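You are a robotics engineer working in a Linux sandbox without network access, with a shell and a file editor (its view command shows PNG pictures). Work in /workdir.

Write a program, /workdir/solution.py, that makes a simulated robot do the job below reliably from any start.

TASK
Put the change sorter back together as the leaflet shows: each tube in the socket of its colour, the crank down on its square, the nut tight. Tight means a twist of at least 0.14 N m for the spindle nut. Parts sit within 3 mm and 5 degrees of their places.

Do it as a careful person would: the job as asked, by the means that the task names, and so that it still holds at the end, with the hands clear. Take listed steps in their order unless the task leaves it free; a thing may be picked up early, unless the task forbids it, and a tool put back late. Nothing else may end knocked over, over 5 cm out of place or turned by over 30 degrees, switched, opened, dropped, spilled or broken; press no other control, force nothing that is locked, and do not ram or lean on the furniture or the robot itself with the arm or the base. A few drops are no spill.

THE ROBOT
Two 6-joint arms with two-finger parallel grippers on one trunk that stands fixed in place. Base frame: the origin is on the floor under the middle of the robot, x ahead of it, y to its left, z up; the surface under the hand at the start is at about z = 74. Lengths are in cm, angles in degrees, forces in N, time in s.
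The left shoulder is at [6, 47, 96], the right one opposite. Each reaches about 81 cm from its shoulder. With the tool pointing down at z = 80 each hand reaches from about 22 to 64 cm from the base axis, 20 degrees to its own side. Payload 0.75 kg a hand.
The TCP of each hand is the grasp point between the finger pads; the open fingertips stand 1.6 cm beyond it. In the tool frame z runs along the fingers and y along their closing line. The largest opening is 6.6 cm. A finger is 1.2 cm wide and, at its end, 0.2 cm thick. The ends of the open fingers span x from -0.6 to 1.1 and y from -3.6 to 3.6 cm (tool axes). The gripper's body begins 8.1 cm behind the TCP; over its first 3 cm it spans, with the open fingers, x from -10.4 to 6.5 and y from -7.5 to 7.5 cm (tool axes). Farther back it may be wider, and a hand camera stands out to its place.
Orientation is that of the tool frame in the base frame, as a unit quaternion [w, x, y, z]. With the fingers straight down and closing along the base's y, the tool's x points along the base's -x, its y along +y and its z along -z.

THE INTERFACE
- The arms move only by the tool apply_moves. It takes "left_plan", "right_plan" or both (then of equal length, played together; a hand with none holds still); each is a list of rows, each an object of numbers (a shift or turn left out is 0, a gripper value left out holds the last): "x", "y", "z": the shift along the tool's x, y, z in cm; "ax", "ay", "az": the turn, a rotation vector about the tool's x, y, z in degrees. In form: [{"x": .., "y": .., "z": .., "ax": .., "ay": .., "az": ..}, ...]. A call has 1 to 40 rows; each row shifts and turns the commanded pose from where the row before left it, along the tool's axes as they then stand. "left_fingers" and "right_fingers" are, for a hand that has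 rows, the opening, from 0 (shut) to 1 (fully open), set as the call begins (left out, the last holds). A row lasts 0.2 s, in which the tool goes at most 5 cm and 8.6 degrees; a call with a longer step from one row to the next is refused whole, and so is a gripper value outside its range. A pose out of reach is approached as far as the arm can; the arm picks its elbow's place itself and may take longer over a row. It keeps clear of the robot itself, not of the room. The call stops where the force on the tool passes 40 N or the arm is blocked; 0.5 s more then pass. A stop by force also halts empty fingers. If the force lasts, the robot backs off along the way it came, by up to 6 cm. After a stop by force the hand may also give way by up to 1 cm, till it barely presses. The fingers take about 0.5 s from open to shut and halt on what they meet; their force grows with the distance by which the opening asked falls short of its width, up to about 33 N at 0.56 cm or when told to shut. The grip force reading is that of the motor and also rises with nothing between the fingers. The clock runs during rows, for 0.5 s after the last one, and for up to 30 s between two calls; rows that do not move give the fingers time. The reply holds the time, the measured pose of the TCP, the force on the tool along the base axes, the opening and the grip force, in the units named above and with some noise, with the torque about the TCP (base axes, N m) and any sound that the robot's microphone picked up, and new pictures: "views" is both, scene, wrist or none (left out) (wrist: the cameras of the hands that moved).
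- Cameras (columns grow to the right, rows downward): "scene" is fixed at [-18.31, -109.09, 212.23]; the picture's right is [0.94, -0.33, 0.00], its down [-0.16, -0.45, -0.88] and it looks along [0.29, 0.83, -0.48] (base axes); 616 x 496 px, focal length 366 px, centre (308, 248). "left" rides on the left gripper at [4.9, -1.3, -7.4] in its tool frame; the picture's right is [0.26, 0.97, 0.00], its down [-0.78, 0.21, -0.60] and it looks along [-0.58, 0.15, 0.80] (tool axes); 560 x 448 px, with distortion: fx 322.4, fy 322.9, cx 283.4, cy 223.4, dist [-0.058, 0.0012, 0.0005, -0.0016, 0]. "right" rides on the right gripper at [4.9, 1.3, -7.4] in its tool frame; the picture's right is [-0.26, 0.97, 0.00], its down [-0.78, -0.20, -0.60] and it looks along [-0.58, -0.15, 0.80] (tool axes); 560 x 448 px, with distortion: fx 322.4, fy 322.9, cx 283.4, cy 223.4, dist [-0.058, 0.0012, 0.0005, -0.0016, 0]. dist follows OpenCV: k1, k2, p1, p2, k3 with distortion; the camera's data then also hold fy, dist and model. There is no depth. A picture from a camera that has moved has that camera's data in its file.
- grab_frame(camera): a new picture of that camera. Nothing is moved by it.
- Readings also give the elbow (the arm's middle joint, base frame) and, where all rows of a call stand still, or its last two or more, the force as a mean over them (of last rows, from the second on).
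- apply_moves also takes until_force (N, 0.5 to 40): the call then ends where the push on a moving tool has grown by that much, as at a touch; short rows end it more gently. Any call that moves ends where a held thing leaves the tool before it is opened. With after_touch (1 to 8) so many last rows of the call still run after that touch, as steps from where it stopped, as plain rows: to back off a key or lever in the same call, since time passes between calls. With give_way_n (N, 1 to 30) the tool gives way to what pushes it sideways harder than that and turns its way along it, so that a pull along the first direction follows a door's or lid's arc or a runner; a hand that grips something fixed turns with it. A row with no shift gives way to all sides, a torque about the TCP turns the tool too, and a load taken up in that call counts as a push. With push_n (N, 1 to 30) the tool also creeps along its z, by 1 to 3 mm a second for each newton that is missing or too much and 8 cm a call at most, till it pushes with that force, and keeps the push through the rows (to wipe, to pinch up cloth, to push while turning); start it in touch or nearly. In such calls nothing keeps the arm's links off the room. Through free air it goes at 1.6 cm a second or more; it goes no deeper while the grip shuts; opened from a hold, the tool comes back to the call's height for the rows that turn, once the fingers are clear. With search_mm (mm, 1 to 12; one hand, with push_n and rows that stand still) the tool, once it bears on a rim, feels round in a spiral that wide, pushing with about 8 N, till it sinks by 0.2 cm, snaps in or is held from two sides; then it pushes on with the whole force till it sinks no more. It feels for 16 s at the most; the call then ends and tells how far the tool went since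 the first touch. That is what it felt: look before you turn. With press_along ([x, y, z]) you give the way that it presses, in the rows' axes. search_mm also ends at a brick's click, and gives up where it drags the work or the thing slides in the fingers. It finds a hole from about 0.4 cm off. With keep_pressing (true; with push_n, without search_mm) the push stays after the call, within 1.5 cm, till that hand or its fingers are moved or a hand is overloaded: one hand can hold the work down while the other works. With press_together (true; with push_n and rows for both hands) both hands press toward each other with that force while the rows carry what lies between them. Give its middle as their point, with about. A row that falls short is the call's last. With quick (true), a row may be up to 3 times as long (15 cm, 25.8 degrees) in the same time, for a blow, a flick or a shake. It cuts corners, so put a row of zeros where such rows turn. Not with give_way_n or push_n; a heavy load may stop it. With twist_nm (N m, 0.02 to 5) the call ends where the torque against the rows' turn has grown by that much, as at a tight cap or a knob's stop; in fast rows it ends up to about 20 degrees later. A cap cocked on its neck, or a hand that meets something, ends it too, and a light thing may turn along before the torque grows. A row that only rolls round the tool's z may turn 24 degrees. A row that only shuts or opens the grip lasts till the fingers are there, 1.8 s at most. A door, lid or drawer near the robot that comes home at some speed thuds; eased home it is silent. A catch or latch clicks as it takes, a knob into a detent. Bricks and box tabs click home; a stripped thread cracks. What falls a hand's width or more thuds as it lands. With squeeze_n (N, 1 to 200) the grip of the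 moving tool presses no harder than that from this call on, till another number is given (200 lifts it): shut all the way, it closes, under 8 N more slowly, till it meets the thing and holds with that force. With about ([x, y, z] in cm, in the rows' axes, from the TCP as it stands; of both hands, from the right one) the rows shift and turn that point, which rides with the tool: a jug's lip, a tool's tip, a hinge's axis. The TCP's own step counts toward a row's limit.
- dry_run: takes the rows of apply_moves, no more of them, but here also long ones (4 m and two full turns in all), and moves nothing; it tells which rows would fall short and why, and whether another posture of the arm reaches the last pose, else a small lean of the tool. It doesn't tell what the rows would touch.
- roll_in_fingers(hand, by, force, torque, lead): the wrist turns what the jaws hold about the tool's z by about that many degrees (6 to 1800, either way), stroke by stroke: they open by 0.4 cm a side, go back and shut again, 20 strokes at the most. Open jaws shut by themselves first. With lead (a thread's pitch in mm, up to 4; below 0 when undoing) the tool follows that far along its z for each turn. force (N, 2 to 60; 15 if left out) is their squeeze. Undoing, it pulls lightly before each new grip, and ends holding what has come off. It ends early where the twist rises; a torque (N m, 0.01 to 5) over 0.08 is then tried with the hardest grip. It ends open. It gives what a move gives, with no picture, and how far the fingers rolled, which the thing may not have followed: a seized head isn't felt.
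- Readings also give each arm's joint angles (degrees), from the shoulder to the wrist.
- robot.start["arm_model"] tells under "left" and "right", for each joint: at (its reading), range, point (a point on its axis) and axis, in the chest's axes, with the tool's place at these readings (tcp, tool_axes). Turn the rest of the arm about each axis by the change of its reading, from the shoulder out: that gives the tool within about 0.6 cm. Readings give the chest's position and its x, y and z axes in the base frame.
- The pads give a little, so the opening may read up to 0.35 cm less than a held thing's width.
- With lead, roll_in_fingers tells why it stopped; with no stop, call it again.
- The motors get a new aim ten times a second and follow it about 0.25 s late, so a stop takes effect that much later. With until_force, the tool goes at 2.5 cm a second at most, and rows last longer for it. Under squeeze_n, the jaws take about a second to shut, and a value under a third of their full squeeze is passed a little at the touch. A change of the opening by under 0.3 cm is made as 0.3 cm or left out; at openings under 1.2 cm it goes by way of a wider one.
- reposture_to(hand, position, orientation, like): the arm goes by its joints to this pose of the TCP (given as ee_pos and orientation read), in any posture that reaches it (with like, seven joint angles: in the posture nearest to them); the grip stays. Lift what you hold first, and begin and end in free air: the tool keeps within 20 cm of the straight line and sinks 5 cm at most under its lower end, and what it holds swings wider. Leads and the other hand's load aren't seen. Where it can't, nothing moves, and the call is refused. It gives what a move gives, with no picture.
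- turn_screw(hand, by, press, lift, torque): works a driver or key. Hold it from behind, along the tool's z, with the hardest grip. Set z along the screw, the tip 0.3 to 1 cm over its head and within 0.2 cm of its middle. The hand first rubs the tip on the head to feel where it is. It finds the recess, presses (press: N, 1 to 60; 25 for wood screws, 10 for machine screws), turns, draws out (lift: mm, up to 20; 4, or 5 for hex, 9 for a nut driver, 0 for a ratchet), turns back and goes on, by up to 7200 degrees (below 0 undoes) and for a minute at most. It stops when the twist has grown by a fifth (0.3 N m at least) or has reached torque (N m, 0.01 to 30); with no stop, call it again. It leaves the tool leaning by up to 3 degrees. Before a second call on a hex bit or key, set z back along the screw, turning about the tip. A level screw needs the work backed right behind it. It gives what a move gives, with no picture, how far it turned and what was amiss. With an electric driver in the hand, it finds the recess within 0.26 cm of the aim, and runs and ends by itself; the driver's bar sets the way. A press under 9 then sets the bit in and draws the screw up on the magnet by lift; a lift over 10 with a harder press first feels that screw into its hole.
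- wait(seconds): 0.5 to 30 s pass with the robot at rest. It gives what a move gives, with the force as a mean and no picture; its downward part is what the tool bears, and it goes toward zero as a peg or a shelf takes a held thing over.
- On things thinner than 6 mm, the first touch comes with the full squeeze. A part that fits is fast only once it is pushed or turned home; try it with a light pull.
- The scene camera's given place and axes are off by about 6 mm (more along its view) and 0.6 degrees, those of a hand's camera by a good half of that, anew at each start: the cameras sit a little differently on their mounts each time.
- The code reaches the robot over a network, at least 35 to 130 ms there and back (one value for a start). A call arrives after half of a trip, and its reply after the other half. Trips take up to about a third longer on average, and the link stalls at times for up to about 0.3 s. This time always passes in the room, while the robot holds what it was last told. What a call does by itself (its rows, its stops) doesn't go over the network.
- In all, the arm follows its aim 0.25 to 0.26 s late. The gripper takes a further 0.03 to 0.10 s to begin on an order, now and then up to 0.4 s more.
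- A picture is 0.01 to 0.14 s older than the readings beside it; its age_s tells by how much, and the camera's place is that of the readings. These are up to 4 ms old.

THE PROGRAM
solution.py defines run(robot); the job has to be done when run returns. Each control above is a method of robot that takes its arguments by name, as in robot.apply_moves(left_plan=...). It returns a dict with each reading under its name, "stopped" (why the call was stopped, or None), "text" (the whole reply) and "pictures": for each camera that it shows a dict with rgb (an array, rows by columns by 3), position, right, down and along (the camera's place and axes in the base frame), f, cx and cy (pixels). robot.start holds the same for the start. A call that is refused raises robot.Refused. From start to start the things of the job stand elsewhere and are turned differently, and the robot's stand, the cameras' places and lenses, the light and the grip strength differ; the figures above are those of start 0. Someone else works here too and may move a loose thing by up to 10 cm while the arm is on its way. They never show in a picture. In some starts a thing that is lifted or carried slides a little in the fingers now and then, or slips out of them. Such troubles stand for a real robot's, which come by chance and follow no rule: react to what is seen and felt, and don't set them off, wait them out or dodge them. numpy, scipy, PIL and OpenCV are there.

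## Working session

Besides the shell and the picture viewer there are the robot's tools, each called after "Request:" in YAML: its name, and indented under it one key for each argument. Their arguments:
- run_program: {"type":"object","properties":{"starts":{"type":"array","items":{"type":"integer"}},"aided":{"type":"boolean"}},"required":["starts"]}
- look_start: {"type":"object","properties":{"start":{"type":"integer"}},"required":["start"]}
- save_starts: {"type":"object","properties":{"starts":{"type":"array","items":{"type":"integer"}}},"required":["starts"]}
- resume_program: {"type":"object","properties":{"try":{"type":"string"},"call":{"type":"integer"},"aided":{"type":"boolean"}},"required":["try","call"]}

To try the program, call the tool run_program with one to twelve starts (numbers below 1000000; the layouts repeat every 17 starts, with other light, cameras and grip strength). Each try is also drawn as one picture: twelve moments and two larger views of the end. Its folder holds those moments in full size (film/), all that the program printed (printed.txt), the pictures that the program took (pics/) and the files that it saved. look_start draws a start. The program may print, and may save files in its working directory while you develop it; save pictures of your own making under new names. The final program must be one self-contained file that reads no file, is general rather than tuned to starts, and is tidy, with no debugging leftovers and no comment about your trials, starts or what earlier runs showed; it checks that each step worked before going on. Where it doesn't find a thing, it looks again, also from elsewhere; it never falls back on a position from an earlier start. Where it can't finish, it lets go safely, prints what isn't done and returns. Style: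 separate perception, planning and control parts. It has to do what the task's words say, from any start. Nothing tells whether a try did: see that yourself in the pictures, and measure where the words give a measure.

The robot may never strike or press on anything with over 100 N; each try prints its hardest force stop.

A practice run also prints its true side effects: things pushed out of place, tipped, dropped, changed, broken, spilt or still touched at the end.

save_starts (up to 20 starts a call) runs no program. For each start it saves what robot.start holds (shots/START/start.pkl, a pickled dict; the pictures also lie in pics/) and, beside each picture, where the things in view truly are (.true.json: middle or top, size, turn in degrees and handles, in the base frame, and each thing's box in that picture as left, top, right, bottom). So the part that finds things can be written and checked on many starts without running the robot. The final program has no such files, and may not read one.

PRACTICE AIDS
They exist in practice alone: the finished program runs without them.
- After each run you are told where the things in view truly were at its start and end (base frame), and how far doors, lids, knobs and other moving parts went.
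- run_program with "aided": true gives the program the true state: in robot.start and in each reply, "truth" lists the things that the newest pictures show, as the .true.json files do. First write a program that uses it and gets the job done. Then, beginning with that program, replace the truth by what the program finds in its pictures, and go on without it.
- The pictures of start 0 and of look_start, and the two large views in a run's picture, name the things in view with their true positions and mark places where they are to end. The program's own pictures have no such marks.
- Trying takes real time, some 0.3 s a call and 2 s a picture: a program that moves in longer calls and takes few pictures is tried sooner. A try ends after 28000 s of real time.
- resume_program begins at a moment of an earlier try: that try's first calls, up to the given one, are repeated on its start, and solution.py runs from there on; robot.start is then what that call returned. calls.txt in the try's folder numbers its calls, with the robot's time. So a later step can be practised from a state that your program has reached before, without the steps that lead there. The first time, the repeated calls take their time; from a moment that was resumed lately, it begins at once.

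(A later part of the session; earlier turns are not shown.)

Request:
run_program:
  starts: [512,514,515,517,518,520,521,526]

```text
start 512: the program ran to its end; ended at 561 s after 305 calls; force stops 0; side effects: sorter crank is still touched; picture: runs/049_start512/film.png
truly, at the start (base frame, cm): change sorter base middle [40.4, -5.1, 83.5], turned -173.0 degrees; dime tube middle [30.9, 28.4, 77.7], turned -133.0 degrees; penny tube middle [48.9, 8.5, 77.7], turned 119.0 degrees; nickel tube middle [21.4, 16.9, 77.7], turned -89.0 degrees; quarter tube middle [37.5, 10.4, 77.7], turned -168.0 degrees; front shield middle [53.0, 22.7, 78.2], turned -108.0 degrees; coin rail middle [40.3, 32.5, 74.8], turned 92.0 degrees; hopper bowl middle [49.4, -24.8, 75.9], turned -86.0 degrees; pocket disc middle [33.8, -40.5, 76.7], turned -114.0 degrees; hand crank middle [26.9, -22.4, 75.6], turned -13.0 degrees; spindle nut middle [58.4, -40.4, 74.7], turned -163.0 degrees; shield stand middle [53.1, 22.7, 75.1], turned -108.0 degrees; leaflet middle [74.5, -20.9, 87.3], turned -90.0 degrees
truly, at the end (base frame, cm): change sorter base middle [40.4, -5.2, 83.5], turned -174.0 degrees; dime tube middle [30.9, 28.4, 77.7], turned -133.0 degrees; penny tube middle [48.9, 8.5, 77.7], turned 119.0 degrees; nickel tube middle [21.4, 16.9, 77.7], turned -89.0 degrees; quarter tube middle [37.5, 10.4, 77.7], turned -168.0 degrees; front shield middle [53.0, 22.7, 78.2], turned -108.0 degrees; coin rail middle [40.3, 32.5, 74.8], turned 92.0 degrees; hopper bowl middle [40.5, -6.6, 87.7], turned -173.0 degrees; pocket disc middle [40.7, -6.9, 89.0], turned 142.0 degrees; hand crank middle [39.9, -7.6, 94.1], turned -128.0 degrees; spindle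 nut middle [58.4, -40.4, 74.7], turned -163.0 degrees; shield stand middle [53.1, 22.7, 75.1], turned -108.0 degrees; leaflet middle [74.5, -20.9, 87.3], turned -90.0 degrees

start 514: the program ran to its end; ended at 549 s after 301 calls; force stops 0; side effects: sorter crank is still touched; picture: runs/049_start514/film.png
truly, at the start (base frame, cm): change sorter base middle [46.5, 0.8, 83.5], turned -173.0 degrees; dime tube middle [36.4, 36.2, 77.7], turned -144.0 degrees; penny tube middle [30.2, -2.9, 77.7], turned -97.0 degrees; nickel tube middle [36.2, 30.6, 77.7], turned 151.0 degrees; quarter tube middle [34.2, 15.2, 77.7], turned 10.0 degrees; front shield middle [58.6, 29.2, 78.2], turned -61.0 degrees; coin rail middle [43.7, 26.0, 74.8], turned 80.0 degrees; hopper bowl middle [51.8, -23.5, 75.9], turned -51.0 degrees; pocket disc middle [46.2, -43.9, 76.7], turned 15.0 degrees; hand crank middle [31.9, -25.3, 75.6], turned -116.0 degrees; spindle nut middle [57.2, -40.7, 74.7], turned -107.0 degrees; shield stand middle [58.7, 29.3, 75.1], turned -61.0 degrees
truly, at the end (base frame, cm): change sorter base middle [47.0, 0.2, 83.5], turned -176.0 degrees; dime tube middle [36.4, 36.2, 77.7], turned -144.0 degrees; penny tube middle [30.2, -2.9, 77.7], turned -97.0 degrees; nickel tube middle [36.2, 30.6, 77.7], turned 151.0 degrees; quarter tube middle [34.2, 15.2, 77.7], turned 10.0 degrees; front shield middle [58.6, 29.2, 78.2], turned -61.0 degrees; coin rail middle [43.7, 26.0, 74.8], turned 80.0 degrees; hopper bowl middle [47.0, -1.1, 87.7], turned -177.0 degrees; pocket disc middle [47.1, -1.5, 89.0], turned -39.0 degrees; hand crank middle [47.7, -0.8, 94.2], turned 51.0 degrees; spindle nut middle [57.2, -40.7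, 74.7], turned -107.0 degrees; shield stand middle [58.7, 29.3, 75.1], turned -61.0 degrees; leaflet middle [81.2, -25.0, 87.3], turned -103.0 degrees
While fitting the bowl: the bowl jams.

start 515: the program ran to its end; ended at 1630 s after 913 calls; force stops 0; side effects: sorter bowl is still touched; picture: runs/049_start515/film.png
truly, at the start (base frame, cm): change sorter base middle [46.8, -5.0, 83.5], turned -90.0 degrees; dime tube middle [42.0, 7.7, 77.7], turned -76.0 degrees; penny tube middle [33.1, -6.9, 77.7], turned 59.0 degrees; nickel tube middle [29.7, 0.4, 77.7], turned 13.0 degrees; quarter tube middle [44.9, 42.1, 77.7], turned -72.0 degrees; front shield middle [46.3, 19.0, 78.2], turned -110.0 degrees; coin rail middle [35.5, 16.7, 74.8], turned -83.0 degrees; hopper bowl middle [56.9, -27.3, 75.9], turned 56.0 degrees; pocket disc middle [59.3, -46.1, 76.7], turned 177.0 degrees; hand crank middle [31.3, -21.5, 75.6], turned 55.0 degrees; spindle nut middle [42.0, -31.4, 74.7], turned -11.0 degrees; shield stand middle [46.4, 19.0, 75.1], turned -110.0 degrees
truly, at the end (base frame, cm): change sorter base middle [47.3, -6.0, 83.5], turned -88.0 degrees; dime tube middle [42.0, 7.7, 77.7], turned -76.0 degrees; penny tube middle [33.1, -6.9, 77.7], turned 59.0 degrees; nickel tube middle [29.7, 0.4, 77.7], turned 13.0 degrees; quarter tube middle [44.9, 42.1, 77.7], turned -72.0 degrees; front shield middle [46.3, 19.0, 78.2], turned -110.0 degrees; coin rail middle [35.5, 16.7, 74.8], turned -83.0 degrees; hopper bowl middle [48.5, -6.1, 94.9], turned -88.0 degrees; pocket disc middle [59.3, -46.1, 76.7], turned 177.0 degrees; hand crank middle [31.3, -21.5, 75.6], turned 55.0 degrees; shield stand middle [46.4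, 19.0, 75.1], turned -110.0 degrees; leaflet middle [84.2, -18.5, 87.3], turned -100.0 degrees
While fitting the bowl: the base is not where it was.
While fitting the bowl: the bowl does not go in.
While fitting the bowl: the bowl does not go in.
While fitting the bowl: the bowl does not go in.
While fitting the bowl: the bowl does not go in.
While fitting the bowl: the bowl does not go in.
While fitting the bowl: the bowl does not go in.
While fitting the bowl: the bowl does not go in.
While fitting the bowl: the bowl does not go in.
While fitting the bowl: the bowl does not go in.
While fitting the bowl: the bowl does not go in.
While fitting the bowl: the bowl does not go in.

start 517: the program ran to its end; ended at 499 s after 286 calls; force stops 0; side effects: sorter crank is still touched; picture: runs/049_start517/film.png
truly, at the start (base frame, cm): change sorter base middle [46.0, 2.3, 83.5], turned -86.0 degrees; dime tube middle [29.9, 31.3, 77.7], turned 167.0 degrees; penny tube middle [51.0, 29.9, 77.7], turned -18.0 degrees; nickel tube middle [32.1, 21.6, 77.7], turned -146.0 degrees; quarter tube middle [50.6, 43.5, 77.7], turned -39.0 degrees; front shield middle [62.1, 26.9, 78.2], turned -64.0 degrees; coin rail middle [42.3, 25.4, 74.8], turned -94.0 degrees; hopper bowl middle [41.8, -20.8, 75.9], turned 121.0 degrees; pocket disc middle [59.7, -34.0, 76.7], turned 85.0 degrees; hand crank middle [36.6, -37.0, 75.6], turned -76.0 degrees; spindle nut middle [28.9, -6.1, 74.7], turned 80.0 degrees; shield stand middle [62.3, 27.0, 75.1], turned -64.0 degrees
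truly, at the end (base frame, cm): change sorter base middle [46.3, 1.6, 83.5], turned -90.0 degrees; penny tube middle [51.0, 29.9, 77.7], turned -18.0 degrees; nickel tube middle [32.1, 21.6, 77.7], turned -146.0 degrees; front shield middle [62.1, 26.9, 78.2], turned -64.0 degrees; coin rail middle [42.3, 25.4, 74.8], turned -94.0 degrees; hopper bowl middle [47.5, 1.7, 87.7], turned -91.0 degrees; pocket disc middle [48.0, 1.6, 89.0], turned 62.0 degrees; hand crank middle [48.2, 2.3, 94.2], turned 62.0 degrees; spindle nut middle [28.9, -6.1, 74.7], turned 80.0 degrees; shield stand middle [62.3, 27.0, 75.1], turned -64.0 degrees; leaflet middle [83.6, -15.2, 87.3], turned -77.0 degrees

start 518: the program ran to its end; ended at 512 s after 291 calls; force stops 0; side effects: sorter crank is still touched; picture: runs/049_start518/film.png
truly, at the start (base frame, cm): change sorter base middle [56.6, -4.2, 83.5], turned -112.0 degrees; dime tube middle [42.5, 19.1, 77.7], turned -168.0 degrees; penny tube middle [50.3, 36.9, 77.7], turned 16.0 degrees; nickel tube middle [33.2, 23.4, 77.7], turned 123.0 degrees; quarter tube middle [61.1, 25.5, 77.7], turned -97.0 degrees; front shield middle [68.1, 18.1, 78.2], turned -95.0 degrees; coin rail middle [36.6, 1.6, 74.8], turned -72.0 degrees; hopper bowl middle [58.9, -37.9, 75.9], turned 150.0 degrees; pocket disc middle [37.9, -35.8, 76.7], turned -169.0 degrees; hand crank middle [34.7, -17.3, 75.6], turned 97.0 degrees; spindle nut middle [40.3, -25.9, 74.7], turned -167.0 degrees
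truly, at the end (base frame, cm): change sorter base middle [56.5, -4.2, 83.5], turned -112.0 degrees; dime tube middle [42.5, 19.1, 77.7], turned -168.0 degrees; penny tube middle [50.3, 36.9, 77.7], turned 16.0 degrees; nickel tube middle [33.2, 23.4, 77.7], turned 123.0 degrees; quarter tube middle [61.1, 25.5, 77.7], turned -97.0 degrees; front shield middle [68.1, 18.1, 78.2], turned -95.0 degrees; coin rail middle [36.6, 1.6, 74.8], turned -72.0 degrees; hopper bowl middle [57.7, -4.8, 87.7], turned -113.0 degrees; pocket disc middle [58.1, -5.0, 89.0], turned -51.0 degrees; hand crank middle [57.6, -5.4, 94.2], turned -141.0 degrees; spindle nut middle [40.3, -25.9, 74.7], turned -167.0 degrees; shield stand middle [68.3, 18.1, 75.1], turned -95.0 degrees; leaflet middle [86.0, -25.8, 87.3], turned -90.0 degrees

start 520: the program ran to its end; ended at 514 s after 295 calls; force stops 0; side effects: sorter crank is still touched; picture: runs/049_start520/film.png
truly, at the start (base frame, cm): change sorter base middle [50.5, -0.3, 83.5], turned -86.0 degrees; dime tube middle [35.7, 6.1, 77.7], turned 157.0 degrees; penny tube middle [40.9, -16.3, 77.7], turned 82.0 degrees; nickel tube middle [37.0, 10.9, 77.7], turned 72.0 degrees; quarter tube middle [35.5, 22.6, 77.7], turned 106.0 degrees; front shield middle [54.2, 21.3, 78.2], turned -84.0 degrees; coin rail middle [44.7, 22.3, 74.8], turned 84.0 degrees; hopper bowl middle [53.1, -21.0, 75.9], turned -76.0 degrees; pocket disc middle [56.4, -36.2, 76.7], turned -63.0 degrees; hand crank middle [39.8, -37.4, 75.6], turned 79.0 degrees; spindle nut middle [33.4, -12.3, 74.7], turned -180.0 degrees; shield stand middle [54.4, 21.4, 75.1], turned -84.0 degrees
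truly, at the end (base frame, cm): change sorter base middle [50.4, -0.8, 83.5], turned -88.0 degrees; dime tube middle [35.7, 6.1, 77.7], turned 157.0 degrees; penny tube middle [40.9, -16.3, 77.7], turned 82.0 degrees; nickel tube middle [37.0, 10.9, 77.7], turned 72.0 degrees; quarter tube middle [35.5, 22.6, 77.7], turned 106.0 degrees; front shield middle [54.2, 21.3, 78.2], turned -84.0 degrees; coin rail middle [44.7, 22.3, 74.8], turned 84.0 degrees; hopper bowl middle [51.7, -0.7, 87.7], turned -87.0 degrees; pocket disc middle [52.1, -0.7, 89.0], turned 48.0 degrees; hand crank middle [51.4, -1.3, 94.3], turned -132.0 degrees; spindle nut middle [33.4, -12.3, 74.7], turned -180.0 degrees; shield stand middle [54.4, 21.4, 75.1], turned -84.0 degrees; leaflet middle [76.1, -20.3, 87.3], turned -85.0 degrees

start 521: the program ran to its end; ended at 575 s after 324 calls; force stops 0; side effects: sorter crank is still touched; picture: runs/049_start521/film.png
truly, at the start (base frame, cm): change sorter base middle [53.7, 2.8, 83.5], turned -105.0 degrees; dime tube middle [38.2, 28.2, 77.7], turned 53.0 degrees; penny tube middle [36.2, 3.9, 77.7], turned -118.0 degrees; nickel tube middle [40.2, 20.7, 77.7], turned 72.0 degrees; quarter tube middle [43.3, 32.7, 77.7], turned -23.0 degrees; front shield middle [72.1, 24.3, 78.2], turned -110.0 degrees; coin rail middle [50.3, 25.4, 74.8], turned -93.0 degrees; hopper bowl middle [52.0, -24.5, 75.9], turned -8.0 degrees; pocket disc middle [58.2, -42.8, 76.7], turned 4.0 degrees; hand crank middle [36.4, -14.0, 75.6], turned 17.0 degrees; spindle nut middle [48.0, -35.7, 74.7], turned 126.0 degrees
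truly, at the end (base frame, cm): change sorter base middle [53.7, 2.5, 83.5], turned -106.0 degrees; dime tube middle [38.2, 28.2, 77.7], turned 53.0 degrees; penny tube middle [36.2, 3.9, 77.7], turned -118.0 degrees; nickel tube middle [40.2, 20.7, 77.7], turned 72.0 degrees; quarter tube middle [43.3, 32.7, 77.7], turned -23.0 degrees; front shield middle [72.1, 24.3, 78.2], turned -110.0 degrees; coin rail middle [50.3, 25.4, 74.8], turned -93.0 degrees; hopper bowl middle [55.0, 2.1, 87.7], turned -105.0 degrees; pocket disc middle [55.4, 2.1, 89.0], turned -27.0 degrees; hand crank middle [55.6, 2.9, 93.9], turned 63.0 degrees; spindle nut middle [48.0, -35.7, 74.7], turned 126.0 degrees; shield stand middle [72.2, 24.3, 75.1], turned -110.0 degrees; leaflet middle [87.2, -11.1, 87.3], turned -75.0 degrees

start 526: the program ran to its end; ended at 511 s after 280 calls; force stops 0; side effects: sorter crank is still touched; picture: runs/049_start526/film.png
truly, at the start (base frame, cm): change sorter base middle [52.0, 4.5, 83.5], turned 173.0 degrees; dime tube middle [60.0, 20.9, 77.7], turned 7.0 degrees; penny tube middle [53.0, 22.3, 77.7], turned -159.0 degrees; nickel tube middle [35.2, 17.8, 77.7], turned -147.0 degrees; quarter tube middle [31.1, 11.4, 77.7], turned 56.0 degrees; front shield middle [50.7, 35.1, 78.2], turned -108.0 degrees; coin rail middle [39.7, 37.8, 74.8], turned -83.0 degrees; hopper bowl middle [54.7, -14.1, 75.9], turned -102.0 degrees; pocket disc middle [60.9, -35.8, 76.7], turned 93.0 degrees; hand crank middle [36.3, -21.0, 75.6], turned -51.0 degrees; spindle nut middle [48.2, -29.5, 74.7], turned 129.0 degrees; shield stand middle [50.8, 35.1, 75.1], turned -108.0 degrees
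truly, at the end (base frame, cm): change sorter base middle [52.3, 3.8, 83.5], turned 169.0 degrees; dime tube middle [60.0, 20.9, 77.7], turned 7.0 degrees; penny tube middle [53.0, 22.3, 77.7], turned -159.0 degrees; nickel tube middle [35.2, 17.8, 77.7], turned -147.0 degrees; quarter tube middle [31.1, 11.4, 77.7], turned 56.0 degrees; front shield middle [50.7, 35.1, 78.2], turned -108.0 degrees; coin rail middle [39.7, 37.8, 74.8], turned -83.0 degrees; hopper bowl middle [52.1, 2.6, 87.7], turned 170.0 degrees; pocket disc middle [52.1, 2.2, 89.0], turned 51.0 degrees; hand crank middle [51.4, 1.4, 94.0], turned -129.0 degrees; spindle nut middle [48.2, -29.5, 74.7], turned 129.0 degrees; shield stand middle [50.8, 35.1, 75.1], turned -108.0 degrees; leaflet middle [80.9, -9.6, 87.3], turned -80.0 degrees
```

```bash
cd /workdir; python3 - <<'E'
import glob,collections,numpy as np
S=collections.defaultdict(list)
for d in sorted(glob.glob('runs/049*')):
    r=collections.defaultdict(str)
    for l in open(d+'/log.txt'):
        w=l.split()
        if 'TRIAL' in w:
            k=w[3];r[k]+='+' if w[4]=='True' else '.';S[k].append([w[4]=='True']+[float(x) for x in w[5:8]+w[9:13]])
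    print(d,dict(r))
for k,v in S.items():
    v=np.array(v);print(k,len(v),v[:,0].mean().round(2),'aim',v[:,1:4].mean(0).round(2),v[:,1:4].std(0).round(2),'fail end',v[v[:,0]==0][:,4:].mean(0).round(2),v[v[:,0]==0][:,4:].std(0).round(2))
E
sed -n 1,70p runs/049_start515/log.txt | cut -c1-140
```

```text
runs/049_start512 {'A': '.+..++', 'B': '.+....', 'C': '+++++.', 'D': '++++.+', 'E': '++.+++', 'F': '.++...'}
runs/049_start514 {'A': '...+..', 'B': '++...+', 'C': '+.+...', 'D': '+++++.', 'E': '++.+.+', 'F': '+.+.++'}
runs/049_start515 {}
runs/049_start517 {'A': '++.+++', 'B': '++++++', 'C': '++++++', 'D': '++++++', 'E': '.+++++', 'F': '..+...'}
runs/049_start518 {'A': '..+.+.', 'B': '...++.', 'C': '.+++++', 'D': '++.+.+', 'E': '++.+++', 'F': '..++.+'}
runs/049_start520 {'A': '.+.+++', 'B': '++++++', 'C': '++++++', 'D': '++.+++', 'E': '++++++', 'F': '+.+...'}
runs/049_start521 {'A': '+.++++', 'B': '.+++++', 'C': '++++++', 'D': '++++++', 'E': '.++++.', 'F': '+.+++.'}
runs/049_start526 {'A': '+.++.+', 'B': '+..+.+', 'C': '+.....', 'D': '.+...+', 'E': '++++++', 'F': '.+..+.'}
A 42 0.57 aim [ 0.16 -0.    0.48] [0.08 0.07 0.13] fail end [ 0.12 -0.06  0.03 -0.05] [0.05 0.1  0.02 0.19]
B 42 0.62 aim [0.17 0.02 0.49] [0.07 0.07 0.14] fail end [ 0.07 -0.08  0.01 -0.09] [0.07 0.08 0.04 0.17]
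C 42 0.74 aim [ 0.08 -0.02  0.46] [0.08 0.07 0.2 ] fail end [ 0.09 -0.07  0.01 -0.12] [0.08 0.09 0.03 0.13]
D 42 0.79 aim [ 0.19 -0.    0.44] [0.07 0.09 0.18] fail end [ 0.09 -0.08  0.02 -0.07] [0.07 0.06 0.01 0.2 ]
E 42 0.83 aim [0.09 0.02 0.5 ] [0.08 0.08 0.14] fail end [ 0.09 -0.02  0.02 -0.07] [0.13 0.06 0.01 0.18]
F 42 0.43 aim [ 0.15 -0.03  0.5 ] [0.07 0.09 0.12] fail end [ 0.02 -0.13  0.02  0.11] [0.06 0.11 0.02 0.14]
 20   57 pick bowl right 1.83 lean 0 tip 0 table
 27   82 grip bowl 0.23 0.34 [-0.05 0.00 -0.07 | -0.0 -0.0 -0.0]
 29   84 station bowl table right 0.33 0.00
 33   92 CHECKPOINT hover bowl
 34   94 home bowl [0.12 0.01 0.01 | 0.0 -0.0 0.2]
 37   99 released bowl True [0.06 0.04 -0.00 | 0.0 -0.0 -0.2] True
 37   99 pick bowl right 1.83 lean 25 tip 0 base
 44  112 grip bowl 0.23 0.34 [-0.04 0.00 0.03 | 0.0 -0.0 -0.0]
 46  115 station bowl base right 0.89 0.00
 51  132 trouble the base is not where it was
 53  134 lose base
 53  134 lose crank
 72  213 lose stand
121  406 found crank table [ 31.2 -22.2   0.3] z [0.02 0.02 1.  ] yaw 56.36 1.31
121  406 station bowl base right 5.04 0.00
127  434 CHECKPOINT hover bowl
129  437 aimed bowl [-0.20 0.09 7.80 | 0.3 0.5 0.1]
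131  440 landed bowl 0 [-0.02 0.20 7.08 | 2.1 0.5 0.0] -0.17 False
134  444 aimed bowl [-0.02 0.09 7.72 | 0.0 0.2 -0.2]
136  448 landed bowl 1 [0.07 0.05 7.09 | 0.2 -0.2 0.3] -0.16 False
140  453 aimed bowl [0.06 -0.03 7.60 | 0.1 0.2 -0.6]
142  456 landed bowl 2 [-0.01 -0.02 6.79 | -0.1 -0.1 -0.7] -0.46 True
144  459 aimed bowl [-0.06 -0.04 7.54 | 0.1 0.1 0.1]
146  462 landed bowl 0 [-0.04 -0.02 6.50 | 1.1 0.4 -0.4] -0.32 True
148  465 lower bowl [0.03 0.01 4.73 | 0.6 -0.3 0.2]
150  468 lower bowl [0.03 -0.01 2.73 | 0.1 0.3 -0.3]
152  471 aimed bowl [-0.08 0.08 1.69 | 0.5 0.3 2.3]
154  474 landed bowl 0 [0.00 0.11 1.18 | 0.3 0.9 0.0] 0.49 False
158  479 aimed bowl [-0.02 0.01 1.28 | -0.0 0.2 -1.8]
160  482 landed bowl 1 [0.05 0.09 1.20 | 0.3 1.0 0.2] 0.51 False
164  487 aimed bowl [0.08 0.03 1.30 | -0.3 0.0 2.5]
166  491 landed bowl 2 [0.00 0.11 1.13 | 0.1 0.3 0.7] 0.44 False
169  494 aimed bowl [-0.01 -0.03 1.11 | 0.2 -0.0 -1.7]
171  498 landed bowl 3 [0.08 0.08 1.18 | 0.3 0.5 0.1] 0.49 False
174  502 aimed bowl [0.06 -0.07 1.25 | 0.1 0.0 0.7]
176  505 landed bowl 4 [-0.05 0.04 1.17 | 0.4 0.6 -1.3] 0.48 False
180  510 aimed bowl [-0.03 0.02 1.20 | 0.6 0.1 -3.4]
182  513 landed bowl 5 [0.00 0.06 1.22 | 0.3 0.8 -1.9] 0.53 False
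186  518 aimed bowl [0.05 -0.12 1.36 | 0.4 0.4 0.1]
188  521 landed bowl 6 [-0.01 -0.06 1.20 | 0.3 0.9 -1.5] 0.51 False
192  526 aimed bowl [0.07 0.04 1.21 | -0.2 0.0 -0.1]
194  530 landed bowl 7 [0.05 0.08 1.17 | 0.4 0.4 1.5] 0.48 False
196  532 trouble in seat the bowl does not go in
197  536 trouble the bowl does not go in
199  537 station bowl base right 2.97 0.00
203  544 CHECKPOINT hover bowl
205  547 aimed bowl [0.05 -0.04 7.59 | -0.1 -0.1 0.1]
207  550 landed bowl 0 [0.01 -0.01 6.35 | -0.0 -0.2 -0.3] -0.90 True
209  553 lower bowl [0.06 0.00 4.04 | -0.1 -0.0 -0.1]
211  556 lower bowl [0.06 -0.03 1.61 | 0.5 0.4 -0.4]
213  559 aimed bowl [0.08 0.01 1.38 | -0.1 -0.1 1.8]
215  562 landed bowl 0 [-0.01 0.09 1.20 | 0.3 0.5 0.2] 0.51 False
219  567 aimed bowl [-0.09 0.08 1.32 | 0.4 0.2 -2.4]
221  570 landed bowl 1 [0.02 0.09 1.22 | 0.3 0.6 -0.3] 0.53 False
224  574 aimed bowl [0.08 0.00 1.15 | -0.0 -0.1 1.2]
226  578 landed bowl 2 [-0.05 0.05 1.18 | 0.2 0.4 -0.6] 0.49 False
230  583 aimed bowl [-0.07 0.07 1.20 | 0.4 0.4 -3.0]
232  586 landed bowl 3 [0.03 0.05 1.24 | 0.3 0.9 -1.3] 0.55 False
235  590 aimed bowl [0.11 -0.01 1.14 | 0.0 0.1 0.9]
237  593 landed bowl 4 [-0.06 0.03 1.17 | 0.3 0.4 -0.6] 0.48 False
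240  597 aimed bowl [-0.06 0.09 1.19 | -0.2 -0.1 -1.7]
242  600 landed bowl 5 [0.04 0.10 1.17 | 0.3 0.3 0.6] 0.48 False
245  604 aimed bowl [0.07 -0.13 1.21 | -0.1 -0.1 0.7]
247  607 landed bowl 6 [-0.06 0.04 1.18 | 0.3 0.4 -1.0] 0.49 False
250  611 aimed bowl [0.04 -0.13 1.25 | 0.0 0.0 -0.3]
252  614 landed bowl 7 [0.08 0.03 1.17 | 0.3 0.3 1.5] 0.48 False
254  616 trouble in seat the bowl does not go in
255  620 trouble the bowl does not go in
257  622 station bowl table right 0.32 0.00
261  630 CHECKPOINT hover bowl
```

```bash
cd /workdir/dev; cat v2.py; python3 v2.py 049_start515 50 51 154 160; sed -n 70,200p ../runs/049_start515/log.txt | grep -v -E "aimed|landed" | cut -c1-140; sed -n 14,26p ../runs/049_start515/looks.txt | cut -c1-330
```

```text
from lib import *
# usage: v2.py run n1 n2 ... : pictures of the looks at these calls, with the world overlaid
run=sys.argv[1];ims=[];lab=[]
for n in sys.argv[2:]:
    raw=n.endswith('r');n=int(n.rstrip('r'))
    j,p=load_job(run,n)
    for pic in p: ims.append(overlay(pic,[],1.4) if raw else overlay_world(j.world,pic,1.4));lab.append('%d %s'%(n,pic.hand))
montage(ims,2,labels=lab)
261  630 CHECKPOINT hover bowl
262  632 home bowl [0.36 0.07 0.73 | 0.2 -0.9 -0.1]
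265  637 released bowl True [0.41 0.16 0.00 | -0.0 0.0 0.0] True
265  637 pick bowl right 1.81 lean 20 tip 0 base
272  648 grip bowl 0.21 0.34 [-0.00 -0.00 -0.03 | 0.0 0.2 0.0]
274  651 station bowl base right 1.14 0.00
278  662 CHECKPOINT hover bowl
286  674 lower bowl [-0.06 -0.07 4.03 | -0.0 0.1 -0.2]
288  678 lower bowl [0.01 -0.05 1.62 | -0.1 0.0 0.2]
332  739 trouble in seat the bowl does not go in
333  743 trouble the bowl does not go in
335  745 station bowl base right 1.03 0.00
339  752 CHECKPOINT hover bowl
348  766 lower bowl [-0.06 -0.08 3.49 | -0.2 0.1 -0.1]
350  769 lower bowl [-0.11 0.00 1.62 | -0.2 0.1 -0.0]
396  833 trouble in seat the bowl does not go in
397  837 trouble the bowl does not go in
399  838 station bowl base right 1.02 0.00
403  845 CHECKPOINT hover bowl
448  912 trouble in seat the bowl does not go in
449  914 trouble the bowl does not go in
451  915 station bowl table right 0.39 0.00
455  925 CHECKPOINT hover bowl
456  927 home bowl [-0.20 -0.18 0.73 | -0.3 0.4 -0.3]
459  932 released bowl True [-0.21 -0.14 0.00 | 0.0 0.0 0.0] True
459  932 pick bowl right 1.84 lean 25 tip 0 base
466  943 grip bowl 0.23 0.34 [-0.00 0.00 -0.09 | -0.0 0.3 -0.0]
468  945 station bowl base right 0.88 0.00
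472  957 CHECKPOINT hover bowl
482  973 lower bowl [-0.05 -0.04 3.53 | -0.2 -0.3 0.2]
484  976 lower bowl [-0.04 -0.05 1.55 | -0.1 -0.2 0.3]
527 1039 trouble in seat the bowl does not go in
528 1043 trouble the bowl does not go in
530 1044 station bowl base right 0.86 0.00
534 1052 CHECKPOINT hover bowl
564 1096 lower bowl [-0.02 -0.08 2.85 | -0.0 0.5 -0.0]
 37 r:bowl 0.61/0.76/0.93 r:disc 0.52/0.71/0.97
 39 r:bowl 0.48/0.71/0.71 r:disc 0.13/0.87/1.00
 41 r:bowl 0.35/0.59/0.51
 46 r:bowl 0.26/0.45/0.38!
 49 l:base 0.90/0.18/0.52! l:bowl 0.17/0.33/0.70! l:dime 1.00/0.47/0.89 l:penn 1.00/0.37/0.46! l:cran 1.00/0.08/0.43! r:bowl 0.27/0.46/0.84
 51 l:base 0.93/0.23/0.72! l:bowl 0.40/0.13/0.39! l:dime 1.00/0.46/0.87 l:penn 1.00/0.46/0.99 l:shie 0.16/0.02/0.00! l:cran 0.90/0.05/0.23! r:bowl 0.27/0.51/0.85
 56 l:rail 0.82/0.69/1.00 l:dime 1.00/0.57/0.82 l:penn 1.00/0.81/1.00 l:stan 0.91/0.55/0.97 l:shie 0.94/0.74/0.98
 58 l:base 0.47/0.53/0.91 l:nick 0.44/0.65/1.00 l:penn 0.73/0.65/1.00 l:nut 0.72/0.84/1.00
 60 l:base 0.39/0.45/0.81 l:disc 0.38/0.04/0.21! l:nick 0.83/0.54/0.93 l:penn 1.00/0.62/1.00 l:nut 1.00/0.56/1.00
 63 r:bowl 0.27/0.53/0.90 r:stan 0.16/0.34/0.29! r:shie 0.69/0.71/0.96 r:nut 0.32/0.82/1.00
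 65 r:bowl 0.27/0.09/0.34!
 67 r:base 0.17/0.73/0.97 r:bowl 0.27/0.16/0.15! r:nick 0.82/0.72/1.00 r:penn 0.78/0.75/1.00
 70 l:rail 1.00/0.59/0.89 l:quar 1.00/0.56/0.84 l:dime 0.43/0.68/1.00 l:stan 0.84/0.10/0.48! l:shie 0.63/0.60/0.87
```

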